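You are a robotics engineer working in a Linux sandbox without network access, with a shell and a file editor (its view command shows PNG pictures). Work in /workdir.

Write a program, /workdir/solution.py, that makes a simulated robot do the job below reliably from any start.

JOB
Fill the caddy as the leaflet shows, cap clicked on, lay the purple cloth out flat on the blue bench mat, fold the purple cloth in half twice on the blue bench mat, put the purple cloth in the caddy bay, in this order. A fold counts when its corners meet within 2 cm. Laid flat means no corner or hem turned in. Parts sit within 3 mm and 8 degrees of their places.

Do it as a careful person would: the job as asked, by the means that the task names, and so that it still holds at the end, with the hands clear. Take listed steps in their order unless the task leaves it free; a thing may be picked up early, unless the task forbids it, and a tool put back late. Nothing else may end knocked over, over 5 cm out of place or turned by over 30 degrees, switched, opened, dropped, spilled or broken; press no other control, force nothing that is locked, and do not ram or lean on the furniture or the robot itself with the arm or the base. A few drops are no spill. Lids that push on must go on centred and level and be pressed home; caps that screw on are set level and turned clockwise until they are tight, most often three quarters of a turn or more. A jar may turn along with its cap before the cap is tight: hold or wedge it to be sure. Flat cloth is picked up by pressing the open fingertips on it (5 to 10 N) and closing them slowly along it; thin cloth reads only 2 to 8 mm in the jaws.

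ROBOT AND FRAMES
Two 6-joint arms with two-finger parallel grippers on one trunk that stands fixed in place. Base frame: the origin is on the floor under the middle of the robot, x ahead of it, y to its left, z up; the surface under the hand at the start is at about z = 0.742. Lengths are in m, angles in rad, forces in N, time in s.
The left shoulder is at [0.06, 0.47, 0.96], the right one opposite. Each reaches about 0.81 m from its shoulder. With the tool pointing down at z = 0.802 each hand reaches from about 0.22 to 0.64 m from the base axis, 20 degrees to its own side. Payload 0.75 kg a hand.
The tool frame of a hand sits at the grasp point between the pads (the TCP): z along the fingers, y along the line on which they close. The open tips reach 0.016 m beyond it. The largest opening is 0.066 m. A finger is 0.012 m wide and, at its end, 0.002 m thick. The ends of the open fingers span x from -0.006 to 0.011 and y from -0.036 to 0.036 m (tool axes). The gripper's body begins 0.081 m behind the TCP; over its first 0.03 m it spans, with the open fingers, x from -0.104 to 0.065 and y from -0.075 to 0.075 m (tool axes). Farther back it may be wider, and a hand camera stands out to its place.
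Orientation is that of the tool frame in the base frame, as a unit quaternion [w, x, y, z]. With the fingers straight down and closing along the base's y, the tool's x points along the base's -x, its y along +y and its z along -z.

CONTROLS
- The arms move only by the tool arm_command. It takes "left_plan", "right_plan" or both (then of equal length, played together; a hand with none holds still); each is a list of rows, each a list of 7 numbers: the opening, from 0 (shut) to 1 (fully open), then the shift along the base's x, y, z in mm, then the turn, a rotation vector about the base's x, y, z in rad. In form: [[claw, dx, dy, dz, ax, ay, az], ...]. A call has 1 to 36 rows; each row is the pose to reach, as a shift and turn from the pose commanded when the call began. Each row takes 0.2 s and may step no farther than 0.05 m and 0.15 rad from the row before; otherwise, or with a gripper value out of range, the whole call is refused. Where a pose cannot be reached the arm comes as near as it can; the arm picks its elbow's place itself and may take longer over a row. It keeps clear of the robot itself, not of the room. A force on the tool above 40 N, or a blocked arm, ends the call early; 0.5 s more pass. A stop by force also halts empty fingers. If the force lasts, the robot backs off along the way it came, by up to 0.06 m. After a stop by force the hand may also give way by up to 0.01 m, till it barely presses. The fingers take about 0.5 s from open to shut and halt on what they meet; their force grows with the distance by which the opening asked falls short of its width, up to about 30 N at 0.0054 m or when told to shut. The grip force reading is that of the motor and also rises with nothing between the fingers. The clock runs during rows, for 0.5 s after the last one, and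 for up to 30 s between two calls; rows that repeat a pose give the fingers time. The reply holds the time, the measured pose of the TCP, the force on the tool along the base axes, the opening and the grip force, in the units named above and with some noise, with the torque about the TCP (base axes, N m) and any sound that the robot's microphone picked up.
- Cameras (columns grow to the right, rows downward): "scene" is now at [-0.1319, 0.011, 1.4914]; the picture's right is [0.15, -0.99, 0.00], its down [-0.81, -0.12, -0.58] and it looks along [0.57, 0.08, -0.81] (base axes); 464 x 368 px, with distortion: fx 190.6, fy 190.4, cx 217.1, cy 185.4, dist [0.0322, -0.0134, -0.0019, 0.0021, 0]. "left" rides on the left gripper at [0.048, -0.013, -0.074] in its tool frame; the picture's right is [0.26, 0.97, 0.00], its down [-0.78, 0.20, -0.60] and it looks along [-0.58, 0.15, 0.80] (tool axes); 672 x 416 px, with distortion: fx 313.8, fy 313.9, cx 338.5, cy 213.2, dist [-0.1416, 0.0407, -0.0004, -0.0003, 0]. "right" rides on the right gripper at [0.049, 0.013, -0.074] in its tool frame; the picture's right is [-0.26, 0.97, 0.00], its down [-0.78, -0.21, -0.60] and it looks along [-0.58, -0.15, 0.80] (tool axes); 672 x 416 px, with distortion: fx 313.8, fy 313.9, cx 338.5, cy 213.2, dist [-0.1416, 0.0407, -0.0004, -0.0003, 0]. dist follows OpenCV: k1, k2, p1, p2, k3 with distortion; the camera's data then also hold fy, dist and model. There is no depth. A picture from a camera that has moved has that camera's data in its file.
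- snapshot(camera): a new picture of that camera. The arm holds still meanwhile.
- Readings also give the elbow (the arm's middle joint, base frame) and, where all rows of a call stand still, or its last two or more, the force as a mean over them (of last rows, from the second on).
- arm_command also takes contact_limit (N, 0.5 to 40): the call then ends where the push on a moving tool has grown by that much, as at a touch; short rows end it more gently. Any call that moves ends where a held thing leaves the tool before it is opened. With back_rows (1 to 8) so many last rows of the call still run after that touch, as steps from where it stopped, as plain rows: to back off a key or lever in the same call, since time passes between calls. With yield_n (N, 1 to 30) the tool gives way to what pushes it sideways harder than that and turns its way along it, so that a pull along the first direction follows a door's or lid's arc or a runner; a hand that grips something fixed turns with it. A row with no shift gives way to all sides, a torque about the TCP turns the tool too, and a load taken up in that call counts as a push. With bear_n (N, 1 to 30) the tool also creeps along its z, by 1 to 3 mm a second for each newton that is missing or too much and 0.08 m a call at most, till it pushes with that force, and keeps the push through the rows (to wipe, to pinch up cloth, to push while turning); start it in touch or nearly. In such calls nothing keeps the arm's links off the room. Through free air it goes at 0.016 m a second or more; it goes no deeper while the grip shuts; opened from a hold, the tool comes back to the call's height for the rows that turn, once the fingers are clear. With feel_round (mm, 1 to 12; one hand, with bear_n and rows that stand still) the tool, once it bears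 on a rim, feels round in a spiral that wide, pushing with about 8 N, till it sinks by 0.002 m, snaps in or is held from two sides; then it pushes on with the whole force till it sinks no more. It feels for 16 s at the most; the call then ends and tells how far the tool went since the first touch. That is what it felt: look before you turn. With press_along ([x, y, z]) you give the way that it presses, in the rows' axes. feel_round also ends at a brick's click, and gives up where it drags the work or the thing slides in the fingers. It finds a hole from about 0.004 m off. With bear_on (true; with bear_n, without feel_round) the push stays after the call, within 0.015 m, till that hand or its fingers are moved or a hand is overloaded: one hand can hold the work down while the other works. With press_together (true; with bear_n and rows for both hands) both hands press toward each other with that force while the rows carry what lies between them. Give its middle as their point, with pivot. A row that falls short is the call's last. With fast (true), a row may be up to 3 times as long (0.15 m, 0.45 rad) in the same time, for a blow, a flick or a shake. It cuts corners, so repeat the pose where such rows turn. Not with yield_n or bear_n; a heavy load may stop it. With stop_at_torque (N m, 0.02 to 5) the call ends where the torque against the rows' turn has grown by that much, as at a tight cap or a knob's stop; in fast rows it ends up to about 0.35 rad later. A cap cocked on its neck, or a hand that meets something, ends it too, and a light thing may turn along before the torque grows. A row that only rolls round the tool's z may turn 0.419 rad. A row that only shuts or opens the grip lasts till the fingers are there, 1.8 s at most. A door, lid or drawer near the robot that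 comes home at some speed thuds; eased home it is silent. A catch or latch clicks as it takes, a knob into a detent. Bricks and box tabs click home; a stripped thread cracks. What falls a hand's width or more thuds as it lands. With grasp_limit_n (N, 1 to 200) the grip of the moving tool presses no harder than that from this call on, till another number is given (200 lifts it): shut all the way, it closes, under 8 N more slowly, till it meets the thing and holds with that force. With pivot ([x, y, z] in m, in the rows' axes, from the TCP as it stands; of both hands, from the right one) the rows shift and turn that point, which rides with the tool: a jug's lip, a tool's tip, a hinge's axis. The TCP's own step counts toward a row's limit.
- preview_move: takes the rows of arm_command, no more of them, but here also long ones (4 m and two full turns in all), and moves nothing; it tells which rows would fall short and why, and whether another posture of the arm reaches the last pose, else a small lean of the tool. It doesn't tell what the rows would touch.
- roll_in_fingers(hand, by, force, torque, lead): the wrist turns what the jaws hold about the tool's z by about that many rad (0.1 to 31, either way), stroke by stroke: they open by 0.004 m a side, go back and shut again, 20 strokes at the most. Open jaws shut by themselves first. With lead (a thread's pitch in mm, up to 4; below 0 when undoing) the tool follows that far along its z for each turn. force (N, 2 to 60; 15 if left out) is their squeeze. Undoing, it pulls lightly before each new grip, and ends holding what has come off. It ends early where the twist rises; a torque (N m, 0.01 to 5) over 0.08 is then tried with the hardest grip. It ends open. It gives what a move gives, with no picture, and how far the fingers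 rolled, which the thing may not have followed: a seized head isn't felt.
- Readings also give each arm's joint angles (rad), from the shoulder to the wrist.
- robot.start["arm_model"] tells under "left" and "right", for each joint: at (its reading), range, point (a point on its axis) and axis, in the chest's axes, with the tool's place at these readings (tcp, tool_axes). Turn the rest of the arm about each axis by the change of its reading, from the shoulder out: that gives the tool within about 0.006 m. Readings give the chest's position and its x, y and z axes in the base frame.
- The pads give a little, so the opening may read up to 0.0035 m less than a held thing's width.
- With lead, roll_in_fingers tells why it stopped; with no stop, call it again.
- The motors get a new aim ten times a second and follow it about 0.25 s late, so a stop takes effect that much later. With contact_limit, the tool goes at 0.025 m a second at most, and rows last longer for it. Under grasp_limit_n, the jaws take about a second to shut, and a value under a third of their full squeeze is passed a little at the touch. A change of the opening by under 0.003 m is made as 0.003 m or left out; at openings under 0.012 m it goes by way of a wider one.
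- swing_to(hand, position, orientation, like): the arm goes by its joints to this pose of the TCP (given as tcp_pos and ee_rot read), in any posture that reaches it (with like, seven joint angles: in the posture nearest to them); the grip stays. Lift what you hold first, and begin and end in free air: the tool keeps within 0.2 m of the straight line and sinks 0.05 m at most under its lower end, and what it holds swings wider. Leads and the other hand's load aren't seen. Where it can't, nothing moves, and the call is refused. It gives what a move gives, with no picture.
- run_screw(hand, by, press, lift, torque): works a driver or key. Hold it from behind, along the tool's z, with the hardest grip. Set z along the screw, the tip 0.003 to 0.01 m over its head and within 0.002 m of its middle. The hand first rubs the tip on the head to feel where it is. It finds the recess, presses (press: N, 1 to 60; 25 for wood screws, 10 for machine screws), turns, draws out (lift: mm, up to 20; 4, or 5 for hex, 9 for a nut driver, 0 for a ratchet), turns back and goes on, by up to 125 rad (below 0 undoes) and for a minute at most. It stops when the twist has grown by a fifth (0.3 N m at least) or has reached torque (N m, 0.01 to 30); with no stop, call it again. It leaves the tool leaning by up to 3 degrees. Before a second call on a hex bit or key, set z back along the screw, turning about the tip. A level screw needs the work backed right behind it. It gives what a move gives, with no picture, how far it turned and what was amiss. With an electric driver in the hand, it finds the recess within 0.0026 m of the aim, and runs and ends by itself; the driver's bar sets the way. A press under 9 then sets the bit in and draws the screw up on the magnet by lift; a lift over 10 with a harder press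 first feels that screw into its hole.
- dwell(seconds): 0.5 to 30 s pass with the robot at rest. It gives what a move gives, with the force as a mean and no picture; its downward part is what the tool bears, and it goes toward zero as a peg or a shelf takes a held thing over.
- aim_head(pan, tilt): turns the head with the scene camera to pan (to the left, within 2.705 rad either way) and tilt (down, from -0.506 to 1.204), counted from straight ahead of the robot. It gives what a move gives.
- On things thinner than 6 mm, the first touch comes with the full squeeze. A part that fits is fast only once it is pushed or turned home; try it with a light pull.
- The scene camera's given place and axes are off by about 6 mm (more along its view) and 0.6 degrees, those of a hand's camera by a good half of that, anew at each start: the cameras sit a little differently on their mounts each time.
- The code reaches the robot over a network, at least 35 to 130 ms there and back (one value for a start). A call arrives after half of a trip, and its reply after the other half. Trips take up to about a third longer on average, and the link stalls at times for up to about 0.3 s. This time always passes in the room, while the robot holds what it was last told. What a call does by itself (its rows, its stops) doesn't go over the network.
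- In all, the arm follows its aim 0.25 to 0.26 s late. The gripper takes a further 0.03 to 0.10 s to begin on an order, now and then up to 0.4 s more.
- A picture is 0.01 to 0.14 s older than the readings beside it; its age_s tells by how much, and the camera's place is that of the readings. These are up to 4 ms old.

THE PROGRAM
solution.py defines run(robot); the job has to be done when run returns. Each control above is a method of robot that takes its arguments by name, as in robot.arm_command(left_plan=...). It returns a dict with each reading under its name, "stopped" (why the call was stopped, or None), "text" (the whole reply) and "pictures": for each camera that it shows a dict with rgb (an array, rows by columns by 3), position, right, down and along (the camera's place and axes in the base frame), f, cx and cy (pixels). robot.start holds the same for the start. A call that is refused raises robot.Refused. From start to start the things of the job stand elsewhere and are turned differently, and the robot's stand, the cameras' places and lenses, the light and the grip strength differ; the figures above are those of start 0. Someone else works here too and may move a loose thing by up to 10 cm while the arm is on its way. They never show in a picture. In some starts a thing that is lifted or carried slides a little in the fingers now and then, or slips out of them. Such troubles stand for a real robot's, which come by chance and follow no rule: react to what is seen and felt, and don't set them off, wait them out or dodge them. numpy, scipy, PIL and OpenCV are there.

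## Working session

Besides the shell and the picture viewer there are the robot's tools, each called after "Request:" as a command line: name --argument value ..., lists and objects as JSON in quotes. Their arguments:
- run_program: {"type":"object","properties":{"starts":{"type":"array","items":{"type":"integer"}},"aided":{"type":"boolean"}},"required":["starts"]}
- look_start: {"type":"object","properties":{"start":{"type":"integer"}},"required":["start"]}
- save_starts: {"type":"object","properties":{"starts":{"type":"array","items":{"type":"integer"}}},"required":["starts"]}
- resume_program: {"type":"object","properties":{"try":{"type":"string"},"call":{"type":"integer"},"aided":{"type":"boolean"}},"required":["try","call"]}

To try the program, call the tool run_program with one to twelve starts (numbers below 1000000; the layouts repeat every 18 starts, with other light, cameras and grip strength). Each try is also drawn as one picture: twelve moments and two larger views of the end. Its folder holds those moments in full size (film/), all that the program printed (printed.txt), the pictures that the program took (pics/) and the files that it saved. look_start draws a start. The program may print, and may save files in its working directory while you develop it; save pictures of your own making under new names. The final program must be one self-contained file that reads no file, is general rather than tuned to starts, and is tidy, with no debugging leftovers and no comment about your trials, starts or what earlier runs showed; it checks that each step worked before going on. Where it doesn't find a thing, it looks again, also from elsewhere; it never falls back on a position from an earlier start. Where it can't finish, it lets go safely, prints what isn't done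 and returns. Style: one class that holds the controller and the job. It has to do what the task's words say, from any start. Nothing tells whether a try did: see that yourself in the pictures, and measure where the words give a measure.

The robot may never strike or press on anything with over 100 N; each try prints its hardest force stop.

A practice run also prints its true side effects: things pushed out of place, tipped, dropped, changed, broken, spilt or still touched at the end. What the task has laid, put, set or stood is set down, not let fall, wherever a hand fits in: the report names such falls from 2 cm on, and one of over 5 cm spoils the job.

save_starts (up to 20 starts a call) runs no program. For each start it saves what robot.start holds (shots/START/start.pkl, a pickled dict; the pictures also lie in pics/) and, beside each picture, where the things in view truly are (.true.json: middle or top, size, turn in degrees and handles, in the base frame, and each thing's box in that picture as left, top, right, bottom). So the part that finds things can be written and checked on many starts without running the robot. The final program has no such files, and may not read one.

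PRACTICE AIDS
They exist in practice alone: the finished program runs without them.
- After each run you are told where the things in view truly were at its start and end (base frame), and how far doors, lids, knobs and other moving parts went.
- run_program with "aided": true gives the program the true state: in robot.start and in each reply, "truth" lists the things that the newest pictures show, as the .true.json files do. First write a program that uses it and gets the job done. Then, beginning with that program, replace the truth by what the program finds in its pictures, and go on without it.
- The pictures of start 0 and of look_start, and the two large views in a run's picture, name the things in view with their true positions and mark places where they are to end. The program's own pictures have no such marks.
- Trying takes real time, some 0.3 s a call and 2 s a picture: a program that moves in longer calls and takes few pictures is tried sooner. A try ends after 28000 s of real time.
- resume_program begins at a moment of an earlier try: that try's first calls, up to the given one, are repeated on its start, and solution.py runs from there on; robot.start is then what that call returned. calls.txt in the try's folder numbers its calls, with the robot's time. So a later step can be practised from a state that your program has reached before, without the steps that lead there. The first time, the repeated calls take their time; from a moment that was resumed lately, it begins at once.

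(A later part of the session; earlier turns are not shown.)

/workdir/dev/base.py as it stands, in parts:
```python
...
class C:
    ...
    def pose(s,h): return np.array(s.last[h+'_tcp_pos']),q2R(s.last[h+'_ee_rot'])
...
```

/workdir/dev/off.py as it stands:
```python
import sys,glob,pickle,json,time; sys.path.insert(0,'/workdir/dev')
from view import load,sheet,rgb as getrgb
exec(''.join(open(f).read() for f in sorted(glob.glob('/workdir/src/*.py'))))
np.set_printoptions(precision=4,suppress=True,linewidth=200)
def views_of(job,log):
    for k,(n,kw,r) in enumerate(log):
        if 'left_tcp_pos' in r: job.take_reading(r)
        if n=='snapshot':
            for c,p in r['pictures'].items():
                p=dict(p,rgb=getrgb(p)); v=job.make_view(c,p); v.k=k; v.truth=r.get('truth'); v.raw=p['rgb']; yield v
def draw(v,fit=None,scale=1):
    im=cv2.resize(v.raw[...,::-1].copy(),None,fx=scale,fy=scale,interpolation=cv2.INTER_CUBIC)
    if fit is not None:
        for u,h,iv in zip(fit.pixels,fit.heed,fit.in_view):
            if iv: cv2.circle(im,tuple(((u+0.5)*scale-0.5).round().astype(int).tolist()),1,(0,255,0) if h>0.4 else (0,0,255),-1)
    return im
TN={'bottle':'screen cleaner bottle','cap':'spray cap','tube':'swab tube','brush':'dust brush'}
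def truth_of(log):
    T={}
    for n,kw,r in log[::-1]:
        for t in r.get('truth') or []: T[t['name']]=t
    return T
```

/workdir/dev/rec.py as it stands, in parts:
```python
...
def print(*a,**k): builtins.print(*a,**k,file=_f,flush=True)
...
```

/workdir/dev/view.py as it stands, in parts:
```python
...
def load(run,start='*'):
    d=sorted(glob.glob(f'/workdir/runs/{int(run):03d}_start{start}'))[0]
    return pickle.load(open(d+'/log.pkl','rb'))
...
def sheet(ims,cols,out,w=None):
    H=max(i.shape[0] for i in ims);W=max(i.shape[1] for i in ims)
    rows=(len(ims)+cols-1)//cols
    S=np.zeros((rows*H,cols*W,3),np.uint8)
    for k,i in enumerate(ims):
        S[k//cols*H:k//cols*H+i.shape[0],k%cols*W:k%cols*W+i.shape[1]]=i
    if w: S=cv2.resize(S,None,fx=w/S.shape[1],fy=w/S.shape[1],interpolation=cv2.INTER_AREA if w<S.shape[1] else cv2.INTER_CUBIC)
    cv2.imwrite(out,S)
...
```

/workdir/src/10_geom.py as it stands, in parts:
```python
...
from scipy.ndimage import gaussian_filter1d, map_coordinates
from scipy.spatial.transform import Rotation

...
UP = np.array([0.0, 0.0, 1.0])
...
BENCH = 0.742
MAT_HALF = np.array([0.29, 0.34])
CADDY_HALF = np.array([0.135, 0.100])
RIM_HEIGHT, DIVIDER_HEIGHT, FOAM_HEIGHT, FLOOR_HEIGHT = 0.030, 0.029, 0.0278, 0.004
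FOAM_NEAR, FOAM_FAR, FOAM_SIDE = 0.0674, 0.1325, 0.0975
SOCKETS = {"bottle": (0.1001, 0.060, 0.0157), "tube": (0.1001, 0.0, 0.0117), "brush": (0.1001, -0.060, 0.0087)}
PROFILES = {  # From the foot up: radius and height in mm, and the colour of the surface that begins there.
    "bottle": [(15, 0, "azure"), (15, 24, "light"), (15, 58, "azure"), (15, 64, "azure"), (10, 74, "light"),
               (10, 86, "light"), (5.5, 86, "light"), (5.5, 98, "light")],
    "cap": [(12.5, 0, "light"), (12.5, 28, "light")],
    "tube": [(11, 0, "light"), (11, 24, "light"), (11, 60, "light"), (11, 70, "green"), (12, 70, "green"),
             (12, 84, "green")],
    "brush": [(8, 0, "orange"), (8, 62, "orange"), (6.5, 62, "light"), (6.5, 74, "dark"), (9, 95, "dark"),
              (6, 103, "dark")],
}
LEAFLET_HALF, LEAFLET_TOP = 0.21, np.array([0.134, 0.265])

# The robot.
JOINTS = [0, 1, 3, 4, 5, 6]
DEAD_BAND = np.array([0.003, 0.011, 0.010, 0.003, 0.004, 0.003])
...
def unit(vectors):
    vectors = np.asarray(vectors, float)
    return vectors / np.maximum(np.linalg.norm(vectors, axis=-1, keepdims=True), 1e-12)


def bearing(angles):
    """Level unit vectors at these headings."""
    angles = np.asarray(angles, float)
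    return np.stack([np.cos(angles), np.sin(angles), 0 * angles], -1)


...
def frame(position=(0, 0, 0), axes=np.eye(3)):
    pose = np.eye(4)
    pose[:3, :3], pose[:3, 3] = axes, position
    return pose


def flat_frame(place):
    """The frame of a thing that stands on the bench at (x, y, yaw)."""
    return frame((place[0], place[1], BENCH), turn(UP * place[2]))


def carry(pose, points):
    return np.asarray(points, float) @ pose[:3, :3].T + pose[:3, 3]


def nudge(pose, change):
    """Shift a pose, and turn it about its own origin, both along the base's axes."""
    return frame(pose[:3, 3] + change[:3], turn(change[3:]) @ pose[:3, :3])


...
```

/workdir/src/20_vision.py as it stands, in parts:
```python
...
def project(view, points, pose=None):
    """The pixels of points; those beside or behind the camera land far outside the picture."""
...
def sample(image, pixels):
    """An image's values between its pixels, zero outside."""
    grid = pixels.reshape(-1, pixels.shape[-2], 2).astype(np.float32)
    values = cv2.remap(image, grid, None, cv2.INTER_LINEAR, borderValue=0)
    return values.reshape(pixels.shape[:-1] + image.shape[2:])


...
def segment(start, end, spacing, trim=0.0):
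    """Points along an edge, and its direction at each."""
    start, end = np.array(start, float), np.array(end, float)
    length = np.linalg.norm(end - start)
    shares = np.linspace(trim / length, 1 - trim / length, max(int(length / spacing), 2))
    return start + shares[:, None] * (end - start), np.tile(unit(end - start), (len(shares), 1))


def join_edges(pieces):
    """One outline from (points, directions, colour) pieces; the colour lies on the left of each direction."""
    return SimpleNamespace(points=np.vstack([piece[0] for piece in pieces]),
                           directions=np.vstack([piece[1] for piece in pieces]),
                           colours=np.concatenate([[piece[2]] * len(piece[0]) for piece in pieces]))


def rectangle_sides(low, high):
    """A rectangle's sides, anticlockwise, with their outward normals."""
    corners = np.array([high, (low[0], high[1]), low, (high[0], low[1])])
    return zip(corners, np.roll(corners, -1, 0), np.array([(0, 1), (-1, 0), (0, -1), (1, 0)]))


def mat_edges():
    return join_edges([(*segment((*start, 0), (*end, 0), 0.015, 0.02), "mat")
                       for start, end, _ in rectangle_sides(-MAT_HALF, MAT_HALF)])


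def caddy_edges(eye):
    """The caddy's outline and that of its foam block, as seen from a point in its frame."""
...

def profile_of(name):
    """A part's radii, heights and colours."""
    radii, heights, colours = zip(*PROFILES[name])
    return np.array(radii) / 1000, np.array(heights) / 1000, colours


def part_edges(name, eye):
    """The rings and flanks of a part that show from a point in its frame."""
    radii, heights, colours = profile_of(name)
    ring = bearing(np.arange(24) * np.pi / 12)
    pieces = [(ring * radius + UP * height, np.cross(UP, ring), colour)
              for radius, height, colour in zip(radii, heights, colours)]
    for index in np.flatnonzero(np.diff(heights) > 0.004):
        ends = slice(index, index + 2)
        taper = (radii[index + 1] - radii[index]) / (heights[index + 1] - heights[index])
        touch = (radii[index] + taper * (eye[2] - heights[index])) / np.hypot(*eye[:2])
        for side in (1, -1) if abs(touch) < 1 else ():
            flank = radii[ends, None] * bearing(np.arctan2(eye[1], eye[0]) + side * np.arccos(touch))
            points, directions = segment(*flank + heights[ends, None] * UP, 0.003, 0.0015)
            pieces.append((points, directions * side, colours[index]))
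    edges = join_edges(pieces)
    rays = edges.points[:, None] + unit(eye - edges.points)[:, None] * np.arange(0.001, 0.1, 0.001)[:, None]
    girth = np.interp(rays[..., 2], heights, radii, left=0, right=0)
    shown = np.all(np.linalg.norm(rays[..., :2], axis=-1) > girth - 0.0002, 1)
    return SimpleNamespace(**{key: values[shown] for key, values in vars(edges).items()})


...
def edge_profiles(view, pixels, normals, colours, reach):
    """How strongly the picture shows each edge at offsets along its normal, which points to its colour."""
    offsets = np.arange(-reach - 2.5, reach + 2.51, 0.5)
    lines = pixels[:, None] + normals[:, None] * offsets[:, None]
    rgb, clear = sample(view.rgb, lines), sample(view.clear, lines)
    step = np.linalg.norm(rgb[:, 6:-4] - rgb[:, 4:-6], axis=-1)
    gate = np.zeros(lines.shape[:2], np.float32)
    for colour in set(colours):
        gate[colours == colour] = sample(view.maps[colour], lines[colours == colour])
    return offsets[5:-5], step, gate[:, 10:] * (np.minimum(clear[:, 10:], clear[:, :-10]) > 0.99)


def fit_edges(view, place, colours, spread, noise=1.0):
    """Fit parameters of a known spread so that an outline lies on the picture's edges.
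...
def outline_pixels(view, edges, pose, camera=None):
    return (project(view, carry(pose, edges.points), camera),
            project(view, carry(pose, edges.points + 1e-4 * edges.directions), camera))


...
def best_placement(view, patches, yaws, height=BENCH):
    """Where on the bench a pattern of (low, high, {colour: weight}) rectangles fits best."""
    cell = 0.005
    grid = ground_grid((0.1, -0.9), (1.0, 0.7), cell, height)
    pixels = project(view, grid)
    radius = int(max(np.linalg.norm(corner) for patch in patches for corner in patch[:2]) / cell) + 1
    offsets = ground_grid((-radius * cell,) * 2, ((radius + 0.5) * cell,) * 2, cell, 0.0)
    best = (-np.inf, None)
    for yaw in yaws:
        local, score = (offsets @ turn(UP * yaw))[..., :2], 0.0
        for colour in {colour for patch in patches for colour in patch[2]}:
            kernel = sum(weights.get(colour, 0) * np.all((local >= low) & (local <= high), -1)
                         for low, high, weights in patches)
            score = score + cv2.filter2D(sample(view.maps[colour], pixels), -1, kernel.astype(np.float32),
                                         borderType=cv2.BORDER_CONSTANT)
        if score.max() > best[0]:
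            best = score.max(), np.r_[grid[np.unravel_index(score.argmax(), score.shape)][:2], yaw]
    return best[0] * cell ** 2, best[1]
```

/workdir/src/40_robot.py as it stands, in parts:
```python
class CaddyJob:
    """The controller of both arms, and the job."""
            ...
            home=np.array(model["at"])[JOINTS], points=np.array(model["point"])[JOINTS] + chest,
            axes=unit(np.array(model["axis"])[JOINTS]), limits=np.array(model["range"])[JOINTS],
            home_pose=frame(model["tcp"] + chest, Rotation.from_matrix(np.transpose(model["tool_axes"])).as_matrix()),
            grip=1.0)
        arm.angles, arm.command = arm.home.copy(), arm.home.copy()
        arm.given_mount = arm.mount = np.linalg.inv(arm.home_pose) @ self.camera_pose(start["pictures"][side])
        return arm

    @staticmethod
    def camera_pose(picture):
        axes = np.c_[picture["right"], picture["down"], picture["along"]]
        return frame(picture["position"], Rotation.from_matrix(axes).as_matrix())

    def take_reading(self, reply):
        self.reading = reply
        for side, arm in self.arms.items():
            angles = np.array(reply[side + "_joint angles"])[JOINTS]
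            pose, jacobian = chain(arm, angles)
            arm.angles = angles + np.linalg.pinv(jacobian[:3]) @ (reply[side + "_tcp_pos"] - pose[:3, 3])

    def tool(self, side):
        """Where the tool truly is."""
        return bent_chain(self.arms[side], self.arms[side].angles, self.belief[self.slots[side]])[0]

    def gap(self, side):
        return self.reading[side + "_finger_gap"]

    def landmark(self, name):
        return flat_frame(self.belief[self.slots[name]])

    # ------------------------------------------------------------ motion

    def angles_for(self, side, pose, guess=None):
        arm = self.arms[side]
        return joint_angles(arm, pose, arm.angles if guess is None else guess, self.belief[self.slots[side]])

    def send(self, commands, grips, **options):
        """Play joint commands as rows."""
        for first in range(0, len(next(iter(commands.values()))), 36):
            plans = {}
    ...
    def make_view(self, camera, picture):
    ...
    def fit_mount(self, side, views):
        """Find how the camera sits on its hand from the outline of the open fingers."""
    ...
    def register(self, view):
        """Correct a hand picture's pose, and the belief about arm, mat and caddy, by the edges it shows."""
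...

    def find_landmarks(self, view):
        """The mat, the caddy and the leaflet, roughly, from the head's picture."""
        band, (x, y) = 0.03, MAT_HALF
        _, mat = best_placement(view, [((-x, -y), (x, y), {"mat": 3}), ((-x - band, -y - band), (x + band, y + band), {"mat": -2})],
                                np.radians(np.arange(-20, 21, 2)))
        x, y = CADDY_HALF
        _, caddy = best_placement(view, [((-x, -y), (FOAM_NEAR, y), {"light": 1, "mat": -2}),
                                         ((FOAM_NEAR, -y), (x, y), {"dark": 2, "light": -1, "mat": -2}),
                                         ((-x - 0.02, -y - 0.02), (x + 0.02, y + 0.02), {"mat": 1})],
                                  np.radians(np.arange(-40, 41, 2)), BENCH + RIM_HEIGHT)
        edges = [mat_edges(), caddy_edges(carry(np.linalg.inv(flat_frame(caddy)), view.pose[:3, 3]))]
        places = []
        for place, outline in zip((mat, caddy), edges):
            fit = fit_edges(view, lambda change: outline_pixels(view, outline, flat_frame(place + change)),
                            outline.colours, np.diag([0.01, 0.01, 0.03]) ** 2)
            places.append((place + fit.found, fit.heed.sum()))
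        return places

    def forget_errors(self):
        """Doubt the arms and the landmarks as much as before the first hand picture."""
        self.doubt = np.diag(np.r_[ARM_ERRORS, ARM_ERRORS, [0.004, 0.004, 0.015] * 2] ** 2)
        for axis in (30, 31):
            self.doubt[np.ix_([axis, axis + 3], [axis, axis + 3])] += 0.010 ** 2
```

View /workdir/pics/a.png

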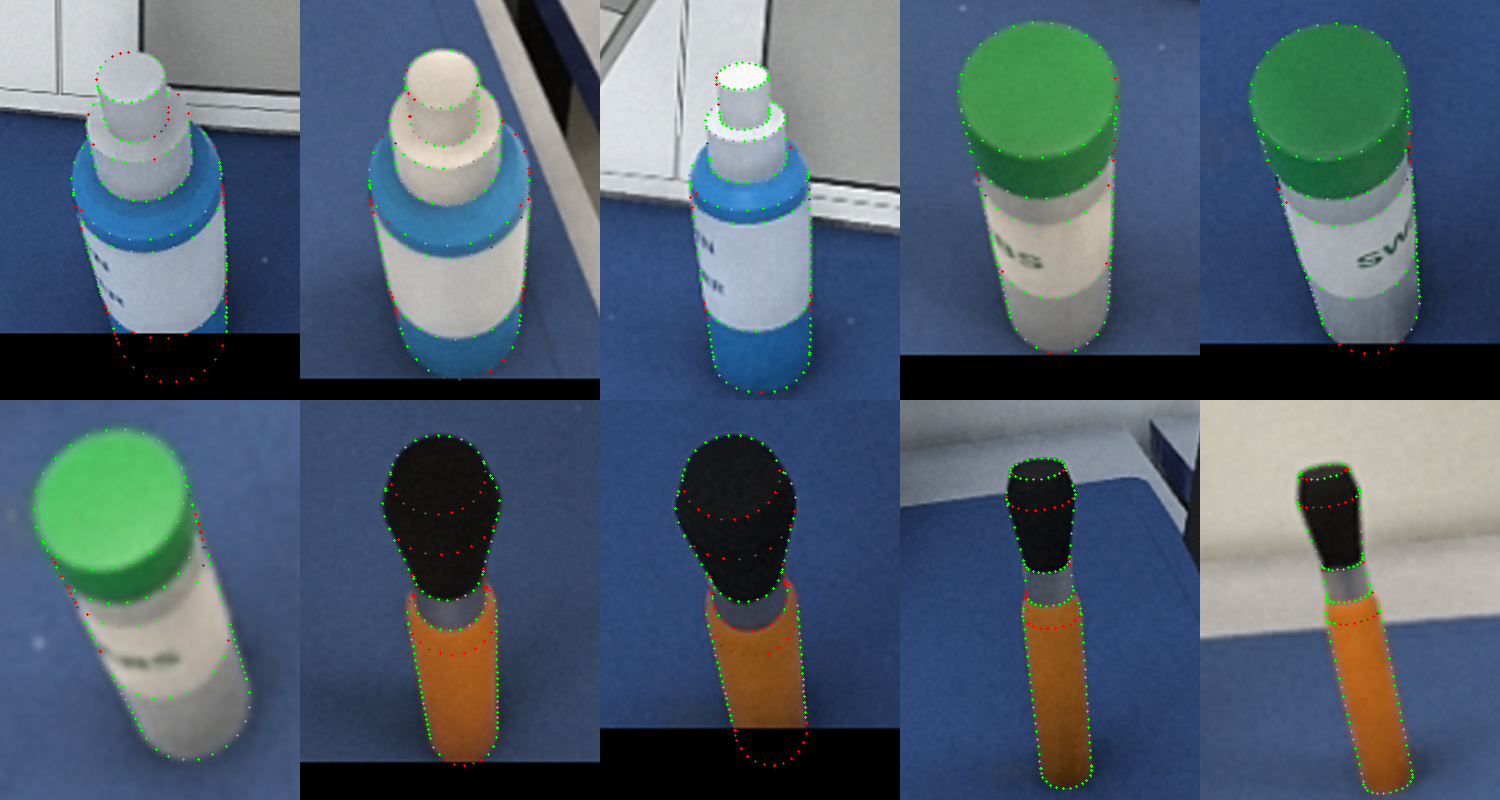

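```bash
cd /workdir; python3 - <<'E'
import re
p='src/10_geom.py'; s=open(p).read()
a=s.index('PROFILES = {'); b=s.index('# The robot.')
s=s[:a]+'''PROFILES = {  # From the foot up: radius and height in mm, and the colour of the surface that begins there.
    "bottle": [(15, 0, "azure"), (15, 27.6, "light"), (15.4, 27.7, "light"), (15.4, 66, "azure"), (15, 66.1, "azure"),
               (15, 70.2, "azure"), (9.6, 74.4, "light"), (9.6, 86.5, "light"), (6, 86.8, "light"), (6, 98, "light")],
    "tube": [(11, 0, "light"), (11, 31.5, "light"), (11.4, 31.6, "light"), (11.4, 62.2, "light"), (11, 62.3, "light"),
             (11, 71.9, "green"), (12, 72, "green"), (12, 84, "green")],
    "brush": [(8, 0, "orange"), (8, 60, "orange"), (6.4, 65.8, "light"), (6.1, 76, "dark"), (9, 95.6, "dark"),
              (7, 103, "dark")],
    "cap": [(12.5, 0, "light"), (12.5, 28, "light")],
}
GRIP_HEIGHTS = {"bottle": 0.058, "tube": 0.060, "brush": 0.056, "cap": 0.023}
LEAFLET_HALF, LEAFLET_TOP, LEAFLET_FOOT = 0.21, np.array([0.134, 0.0, 0.265]), 0.193

'''+s[b:]
s=s.replace("from scipy.spatial.transform","from scipy.spatial import cKDTree\nfrom scipy.spatial.transform")
s+='''

def lattice(corner, *sides, spacing=0.01):
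    """Points that fill a line, a parallelogram or a block, from one corner and the sides that meet there."""
    points = np.array([corner], float)
    for side in np.array(sides, float):
        steps = np.linspace(0, 1, int(np.linalg.norm(side) / spacing) + 2)
        points = (points[:, None] + steps[:, None] * side).reshape(-1, 3)
    return points


def hand_points(gap):
    """Points on the fingers, the gripper's body and its camera, in the tool's frame."""
    pieces = [lattice((-0.104, -0.078, z), (0.169, 0, 0), (0, 0.156, 0), spacing=0.014) for z in (-0.081, -0.11)]
    pieces.append(lattice((0.03, -0.035, -0.08), (0.04, 0, 0), (0, 0.07, 0), (0, 0, 0.015), spacing=0.016))
    for share in np.linspace(0, 1, 11):
        section = lattice((-0.004 - 0.026 * share, gap / 2, 0.016 - 0.097 * share), (0.013 + 0.035 * share, 0, 0),
                          (0, 0.003 + 0.04 * share, 0), spacing=0.014)
        pieces += [section, section * (1, -1, 1)]
    return np.vstack(pieces)


def leaflet_points():
    """Points on the leaflet's easel, in the frame of its lower front edge."""
    corner, across = np.array([0, -LEAFLET_HALF, 0]), np.array([0, 2 * LEAFLET_HALF, 0])
    back = LEAFLET_TOP - (LEAFLET_FOOT, 0, 0)
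    ends = [lattice(corner + end + share * LEAFLET_TOP, ((1 - share) * LEAFLET_FOOT, 0, 0))
            for end in (0, across) for share in np.linspace(0, 1, 27)]
    return np.vstack([lattice(corner, across, LEAFLET_TOP), lattice(corner + (LEAFLET_FOOT, 0, 0), across, back), *ends])


def caddy_points():
    """Points on the caddy's rim and its foam block."""
    rim = [lattice((*start, RIM_HEIGHT), (*(end - start), 0), spacing=0.006)
           for start, end, _ in rectangle_sides(-CADDY_HALF, CADDY_HALF)]
    foam = lattice((FOAM_NEAR - 0.003, -FOAM_SIDE, DIVIDER_HEIGHT), (FOAM_FAR - FOAM_NEAR, 0, 0), (0, 2 * FOAM_SIDE, 0))
    return np.vstack([*rim, foam])


def profile_of(name):
    """A part's radii, heights and colours."""
    radii, heights, colours = zip(*PROFILES[name])
    return np.array(radii) / 1000, np.array(heights) / 1000, colours


def part_points(name):
    """Points on a part's surface."""
    radii, heights, _ = profile_of(name)
    levels = np.r_[heights, np.arange(0, heights[-1], 0.008)]
    rings = np.interp(levels, heights, radii)[:, None, None] * bearing(np.arange(12) * np.pi / 6)
    return (rings + levels[:, None, None] * UP).reshape(-1, 3)


def rectangle_sides(low, high):
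    """A rectangle's sides, anticlockwise, with their outward normals."""
    corners = np.array([high, (low[0], high[1]), low, (high[0], low[1])])
    return zip(corners, np.roll(corners, -1, 0), np.array([(0, 1), (-1, 0), (0, -1), (1, 0)]))
'''
open(p,'w').write(s)
p='src/20_vision.py'; s=open(p).read()
a=s.index('def profile_of'); b=s.index('def part_edges'); s=s[:a]+s[b:]
a=s.index('def rectangle_sides'); b=s.index('def mat_edges'); s=s[:a]+s[b:]
s=s.replace('''def part_edges(''','''def leaflet_edges():
    left, right = np.array([0, LEAFLET_HALF, 0.002]), np.array([0, -LEAFLET_HALF, 0.002])
    corners = [right, right + LEAFLET_TOP, left + LEAFLET_TOP, left]
    return join_edges([(*segment(right, left, 0.012, 0.01), "mat")]
                      + [(*segment(*corners[index:index + 2], 0.015, 0.01), "light") for index in range(3)])


def part_edges(''',1)
s=s.replace('''    return offsets[5:-5], step, gate[:, 10:] *''','''    gate[colours == "mat", 10:] *= sample(view.maps["light"], lines)[colours == "mat", :-10]
    return offsets[5:-5], step, gate[:, 10:] *''')
s=s.replace('''    grid = pixels.reshape(-1, pixels.shape[-2], 2).astype(np.float32)
    values = cv2.remap(image, grid, None, cv2.INTER_LINEAR, borderValue=0)
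    return values.reshape(pixels.shape[:-1] + image.shape[2:])''','''    flat = pixels.reshape(-1, 2).astype(np.float32)
    grid = np.pad(flat, ((0, 256 - len(flat) % 256), (0, 0))).reshape(-1, 256, 2)
    values = cv2.remap(image, grid, None, cv2.INTER_LINEAR, borderValue=0).reshape((-1,) + image.shape[2:])
    return values[:len(flat)].reshape(pixels.shape[:-1] + image.shape[2:])''')
s+='''

def hide(view, points, margin=2):
    """A copy of a view that does not see through the hull of these points."""
    hidden = np.zeros(view.clear.shape, np.uint8)
    cv2.fillConvexPoly(hidden, cv2.convexHull(project(view, points).astype(np.int32)), 1)
    hidden = cv2.dilate(hidden, np.ones((2 * margin + 1,) * 2, np.uint8))
    return SimpleNamespace(**{**vars(view), "clear": view.clear * (1 - hidden)})


def part_likeness(views, name, feet, axes):
    """How much the pictures look like a part with its foot and axis at each of these places, up to 1."""
    radii, heights, colours = profile_of(name)
    levels = np.linspace(0.004, heights[-1] - 0.004, max(int(heights[-1] / 0.012), 3))
    total, seen = 0.0, 0.0
    for view in views:
        across = unit(np.cross(axes, view.pose[:3, 3] - feet))
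        front = np.cross(across, axes)
        top, gap = feet + heights[-1] * axes, 0.005
        probes = [(colours[0], feet + radii[0] * front + [[gap * axes], [-gap * axes]]),
                  (colours[-1], top + [[-gap * axes], [(gap * axes - radii[-1] * front)]])]
        for level in levels:
            radius, centre = np.interp(level, heights, radii), feet + level * axes
            for side in (across, -across):
                probes.append((colours[np.searchsorted(heights, level) - 1],
                               centre + [[radius * (0.6 * side + 0.8 * front)], [(radius + gap) * side]]))
        for colour, points in probes:
            pixels = project(view, points[:, 0])
            (inside, outside), clear = sample(view.maps[colour], pixels), sample(view.clear, pixels).min(0)
            total, seen = total + clear * inside * (1 - 0.7 * outside), seen + clear
    return total / (seen + 0.3 * len(probes))


def fit_part(view, name, pose, spread):
    """Correct a part's pose by its outline; the spread is along and about its own axes."""
    edges = part_edges(name, carry(np.linalg.inv(pose), view.pose[:3, 3]))
    fit = fit_edges(view, lambda change: outline_pixels(view, edges, pose @ nudge(np.eye(4), np.r_[change, 0])),
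                    edges.colours, np.diag(spread) ** 2)
    fit.pose, fit.support = pose @ nudge(np.eye(4), np.r_[fit.found, 0]), fit.heed.sum() / max(fit.in_view.sum(), 40)
    return fit
'''
open(p,'w').write(s)
p='src/40_robot.py'; s=open(p).read()
a=s.index('    def find_landmarks'); b=s.index('    def forget_errors')
s=s[:a]+'''    @staticmethod
    def find_landmark(view, name):
        """Where the mat, the caddy or the leaflet stands in the head's picture, and how well it fits there."""
        if name == "mat":
            half, reach, height = MAT_HALF, 12, 0.0
            patches = [(-half - 0.02, half + 0.02, {"mat": -2, "light": 0.5}), (-half, half, {"mat": 3, "light": -0.5}),
                       (0.02 - half, half - 0.02, {"mat": -0.7})]
        elif name == "caddy":
            (x, y), reach, height = CADDY_HALF, 40, RIM_HEIGHT
            patches = [((-x, -y), (FOAM_NEAR, y), {"light": 1, "mat": -2}),
                       ((FOAM_NEAR, -y), (x, y), {"dark": 2, "light": -1, "mat": -2}),
                       ((-x - 0.02, -y - 0.02), (x + 0.02, y + 0.02), {"mat": 1})]
        else:
            y, reach, height = LEAFLET_HALF, 28, 0.0
            patches = [((0, -y), (0.1, y), {"light": 1, "mat": -3}), ((-0.04, -y), (0, y), {"mat": 2}),
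                       ((0, -y - 0.04), (0.06, y + 0.04), {"mat": 1})]
        place = best_placement(view, patches, np.radians(np.arange(-reach, reach + 1, 4)), BENCH + height)
        eye = carry(np.linalg.inv(flat_frame(place)), view.pose[:3, 3])
        edges = {"mat": mat_edges(), "caddy": caddy_edges(eye), "leaflet": leaflet_edges()}[name]
        fit = fit_edges(view, lambda change: outline_pixels(view, edges, flat_frame(place + change)),
                        edges.colours, np.diag([0.012, 0.012, 0.03]) ** 2)
        return place + fit.found, fit.heed.mean()

'''+s[b:]
open(p,'w').write(s)
p='src/20_vision.py'; s=open(p).read()
s=s.replace("    return best[0] * cell ** 2, best[1]","    return best[1]")
open(p,'w').write(s)
E
cd dev; cat > t6.py <<'E'
from off import *
def truth_start(s):
    T={}
    for f in glob.glob(f'/workdir/shots/{s}/pics/*.true.json'):
        for t in json.load(open(f))['things']: T[t['name']]=t
    return T
def show(tag,job,v,T):
    mat=np.array(T['blue bench mat']['top'])*[1,1,0]; tr={'mat':mat,'caddy':mat+[-0.12,-0.185,0]}
    if 'leaflet' in T: y=np.radians(T['leaflet']['yaw']+90); tr['leaflet']=np.r_[(T['leaflet']['centre']-0.0965*bearing(y))[:2],y]
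    t=time.time(); out=[]
    for n in ('mat','caddy','leaflet'):
        p,q=job.find_landmark(v,n); out.append(f"{n} {((p-tr[n])*1000).round().astype(int) if n in tr else p.round(2)} {q:.2f}")
    print(tag,*out,round(time.time()-t,1))
for run,st in ((6,14),(6,0),(4,16),(4,10),(4,3)):
    log=load(run,st); job=CaddyJob(SimpleNamespace(start=log[0][2])); show((run,st),job,next(views_of(job,log)),truth_of(log))
for s in range(18):
    S=pickle.load(open(f'/workdir/shots/{s}/start.pkl','rb')); job=CaddyJob(SimpleNamespace(start=S)); show(s,job,job.make_view('scene',S['pictures']['scene']),truth_start(s))
E
python3 t6.py
```

```text
(6, 14) mat [55 10  9] 0.13 caddy [1 7 4] 0.37 leaflet [0 8 9] 0.60 2.1
(6, 0) mat [ 3 -1 -1] 0.46 caddy [ 7 -4 11] 0.46 leaflet [ 9  0 -3] 0.62 2.0
(4, 16) mat [-10   7   5] 0.38 caddy [-12   4   2] 0.34 leaflet [-18   1  19] 0.48 2.3
(4, 10) mat [ 9 10 14] 0.49 caddy [15  6  5] 0.39 leaflet [13 11 14] 0.67 2.0
(4, 3) mat [ -4  12 -13] 0.17 caddy [ 1 11 -5] 0.37 leaflet [-2 10 -8] 0.53 1.9
0 mat [ 3 -2 -1] 0.43 caddy [ 8 -5 11] 0.47 leaflet [ 0.71 -0.07  0.01] 0.51 1.9
1 mat [51 -7 -9] 0.19 caddy [ -9   0 -22] 0.29 leaflet [ 0.59 -0.01 -0.14] 0.51 1.9
2 mat [64  2 -3] 0.26 caddy [ 7  0 -4] 0.40 leaflet [ 7  1 -1] 0.46 1.9
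3 mat [ 8 17  6] 0.16 caddy [ 1 11 -6] 0.38 leaflet [ 0.64 -0.16 -0.05] 0.40 2.0
4 mat [56 15 -5] 0.31 caddy [ 1 13 -8] 0.41 leaflet [ 9 11 -5] 0.49 2.1
5 mat [-10  12  -8] 0.33 caddy [ -9  15 -16] 0.35 leaflet [ 0.68 -0.27 -0.03] 0.51 1.9
6 mat [70  4 -5] 0.11 caddy [14 -8  6] 0.39 leaflet [18 -5 12] 0.43 1.9
7 mat [60 -6 -2] 0.09 caddy [  5 -13  12] 0.45 leaflet [  6 -12  29] 0.46 1.9
8 mat [74 -5  1] 0.14 caddy [14 -1 -9] 0.33 leaflet [18 -5 14] 0.38 1.9
9 mat [60  0 -4] 0.13 caddy [ 5 -6  2] 0.49 leaflet [ 12  -7 -17] 0.47 1.9
10 mat [ 9  9 13] 0.37 caddy [15  6  3] 0.38 leaflet [ 0.71 -0.07  0.14] 0.26 1.9
11 mat [ -6 -10  -1] 0.36 caddy [-5 -8 -4] 0.39 leaflet [ 0.72 -0.1   0.01] 0.44 1.9
12 mat [58 13  2] 0.31 caddy [ 356 -460 -649] 0.08 leaflet [ 0.62 -0.04 -0.06] 0.44 1.9
13 mat [67 -4  7] 0.21 caddy [15 -8  7] 0.40 leaflet [15 -3  7] 0.45 2.0
14 mat [55 10  8] 0.11 caddy [1 7 6] 0.38 leaflet [0 8 9] 0.41 1.9
15 mat [45 10 -2] 0.22 caddy [-8  3 11] 0.45 leaflet [ 0.56  0.02 -0.23] 0.44 1.9
16 mat [-10   7   5] 0.39 caddy [-12   4   3] 0.35 leaflet [ 169 -277  226] 0.19 2.2
17 mat [ 3 17 12] 0.22 caddy [ 5 10 11] 0.39 leaflet [ 5 17  6] 0.56 2.1
```

```bash
cd /workdir; python3 - <<'E'
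p='src/40_robot.py'; s=open(p).read()
a=s.index('            patches = [(-half - 0.02'); b=s.index('        elif name == "caddy"')
s=s[:a]+'''            patches = [(-half, half, {"mat": 3, "light": -1})]\n'''+s[b:]
open(p,'w').write(s)
E
cd dev; python3 t6.py | cut -c1-40 | paste - - -
cat > t7.py <<'E'
from off import *
for run,st in ((6,14),(6,0),(4,16),(4,10),(4,3)):
    log=load(run,st); job=CaddyJob(SimpleNamespace(start=log[0][2])); T=truth_of(log)
    V=list(views_of(job,log)); sc=V[0]; V=[v for v in V if v.camera=='right'][:4]
    job.belief[30:]=np.r_[job.find_landmark(sc,'mat')[0],job.find_landmark(sc,'caddy')[0]]
    job.fit_mount('right',[v for v in V if v.gap>0.064])
    for n in range(2):
        job.forget_errors()
        for v in V: job.register(v)
    leaf=flat_frame(job.find_landmark(sc,'leaflet')[0]); tree=cKDTree(np.vstack([carry(leaf,leaflet_points()),carry(job.landmark('caddy'),caddy_points())])[:,:2])
    feet=carry(job.landmark('mat'),lattice((*-MAT_HALF,0),(2*MAT_HALF[0],0,0),(0,2*MAT_HALF[1],0),spacing=0.003))
    feet=feet[(tree.query(feet[:,:2],distance_upper_bound=0.008)[0]>0.008)&(np.abs(carry(np.linalg.inv(job.landmark('caddy')),feet)[:,:2])>CADDY_HALF).any(1)]
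    for n in PROFILES:
        t=time.time(); R,Z,C=profile_of(n); key={'bottle':(0.07,'azure'),'tube':(0.078,'green'),'brush':(0.04,'orange'),'cap':(0.02,'light')}[n]
        c=feet[sum(sample(v.maps[key[1]]*v.clear,project(v,feet+UP*key[0])) for v in V)>0.5]
        s=part_likeness(V,n,c,np.tile(UP,(len(c),1))); b=c[s.argmax()]; far=np.linalg.norm(c-b,axis=1)>0.03
        print(st,n,len(c),((b-T[TN[n]]['centre'])[:2]*1000).round(1),s.max().round(2),s[far].max().round(2),c[far][s[far].argmax()][:2].round(2),round(time.time()-t,2))
        V=[hide(v,part_points(n)+b) for v in V]
E
python3 t7.py
```

```text
(6, 14) mat [-1  9  9] 0.14 caddy [1 7 4	(6, 0) mat [ 3 -1 -1] 0.46 caddy [ 7 -4 	(4, 16) mat [-10   7   6] 0.40 caddy [-1
(4, 10) mat [ 9 10 14] 0.49 caddy [15  6	(4, 3) mat [ -6  12 -11] 0.17 caddy [ 1 	0 mat [ 3 -2 -1] 0.43 caddy [ 8 -5 11] 0
1 mat [-14  -7 -17] 0.19 caddy [ -9   0 	2 mat [ 5  2 -3] 0.30 caddy [ 7  0 -4] 0	3 mat [-151   16  -23] 0.12 caddy [ 1 11
4 mat [ 7 15 -9] 0.23 caddy [ 1 13 -8] 0	5 mat [-161   16   50] 0.10 caddy [ -9  	6 mat [21  5 -4] 0.19 caddy [14 -8  6] 0
7 mat [ 7 -6 -3] 0.13 caddy [  5 -13  12	8 mat [11 -5  2] 0.14 caddy [14 -1 -9] 0	9 mat [-60   0  -4] 0.13 caddy [ 5 -6  2
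10 mat [ 9  9 13] 0.38 caddy [15  6  3] 	11 mat [ -6 -10  -2] 0.38 caddy [-5 -8 -	12 mat [57 13  2] 0.31 caddy [ 356 -460 
13 mat [17 -5  5] 0.23 caddy [15 -8  7] 	14 mat [0 9 5] 0.12 caddy [1 7 6] 0.38 l	15 mat [-8 10 -4] 0.21 caddy [-8  3 11] 
16 mat [-10   7   6] 0.40 caddy [-12   4	17 mat [-141   15   11] 0.29 caddy [ 5 1	
14 bottle 162 [-7.6  4.7] 0.43 0.19 [ 0.53 -0.47] 0.07
14 tube 112 [-6.7  3.1] 0.88 0.14 [ 0.56 -0.3 ] 0.05
14 brush 238 [-1.6  3.7] 0.84 0.3 [ 0.65 -0.3 ] 0.05
14 cap 5808 [-4.4  2.2] 0.87 0.52 [ 0.57 -0.49] 0.12
0 bottle 156 [-0.1 11.3] 0.41 0.14 [ 0.51 -0.13] 0.04Traceback (most recent call last):
  File "/workdir/dev/t7.py", line 17, in <module>
    print(st,n,len(c),((b-T[TN[n]]['centre'])[:2]*1000).round(1),s.max().round(2),s[far].max().round(2),c[far][s[far].argmax()][:2].round(2),round(time.time()-t,2))
                                                                                  ~~~~~~~~~~^^
    return umr_maximum(a, axis, None, out, keepdims, initial, where)
ValueError: zero-size array to reduction operation maximum which has no identity
```

```bash
cd /workdir/dev; cat > t8.py <<'E'
from off import *
ims=[]
for run,st,ks in ((6,14,(7,13,25)),(6,0,(10,13,25)),(4,16,(7,9,11)),(4,10,(5,7,9))):
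    log=load(run,st); job=CaddyJob(SimpleNamespace(start=log[0][2]))
    for v in views_of(job,log):
        if v.k in ks:
            m=v.maps; col={'mat':(90,0,0),'purple':(255,0,200),'azure':(255,200,0),'green':(0,255,0),'orange':(0,120,255),'light':(200,200,200),'dark':(0,60,60)}
            im=np.clip(sum(m[k][...,None]*np.array(c) for k,c in col.items()),0,255).astype(np.uint8)
            ims.append(cv2.rotate(im,cv2.ROTATE_180))
sheet(ims,4,'/workdir/pics/a.png',2000)
E
python3 t8.py
```

```text
(no output)
```

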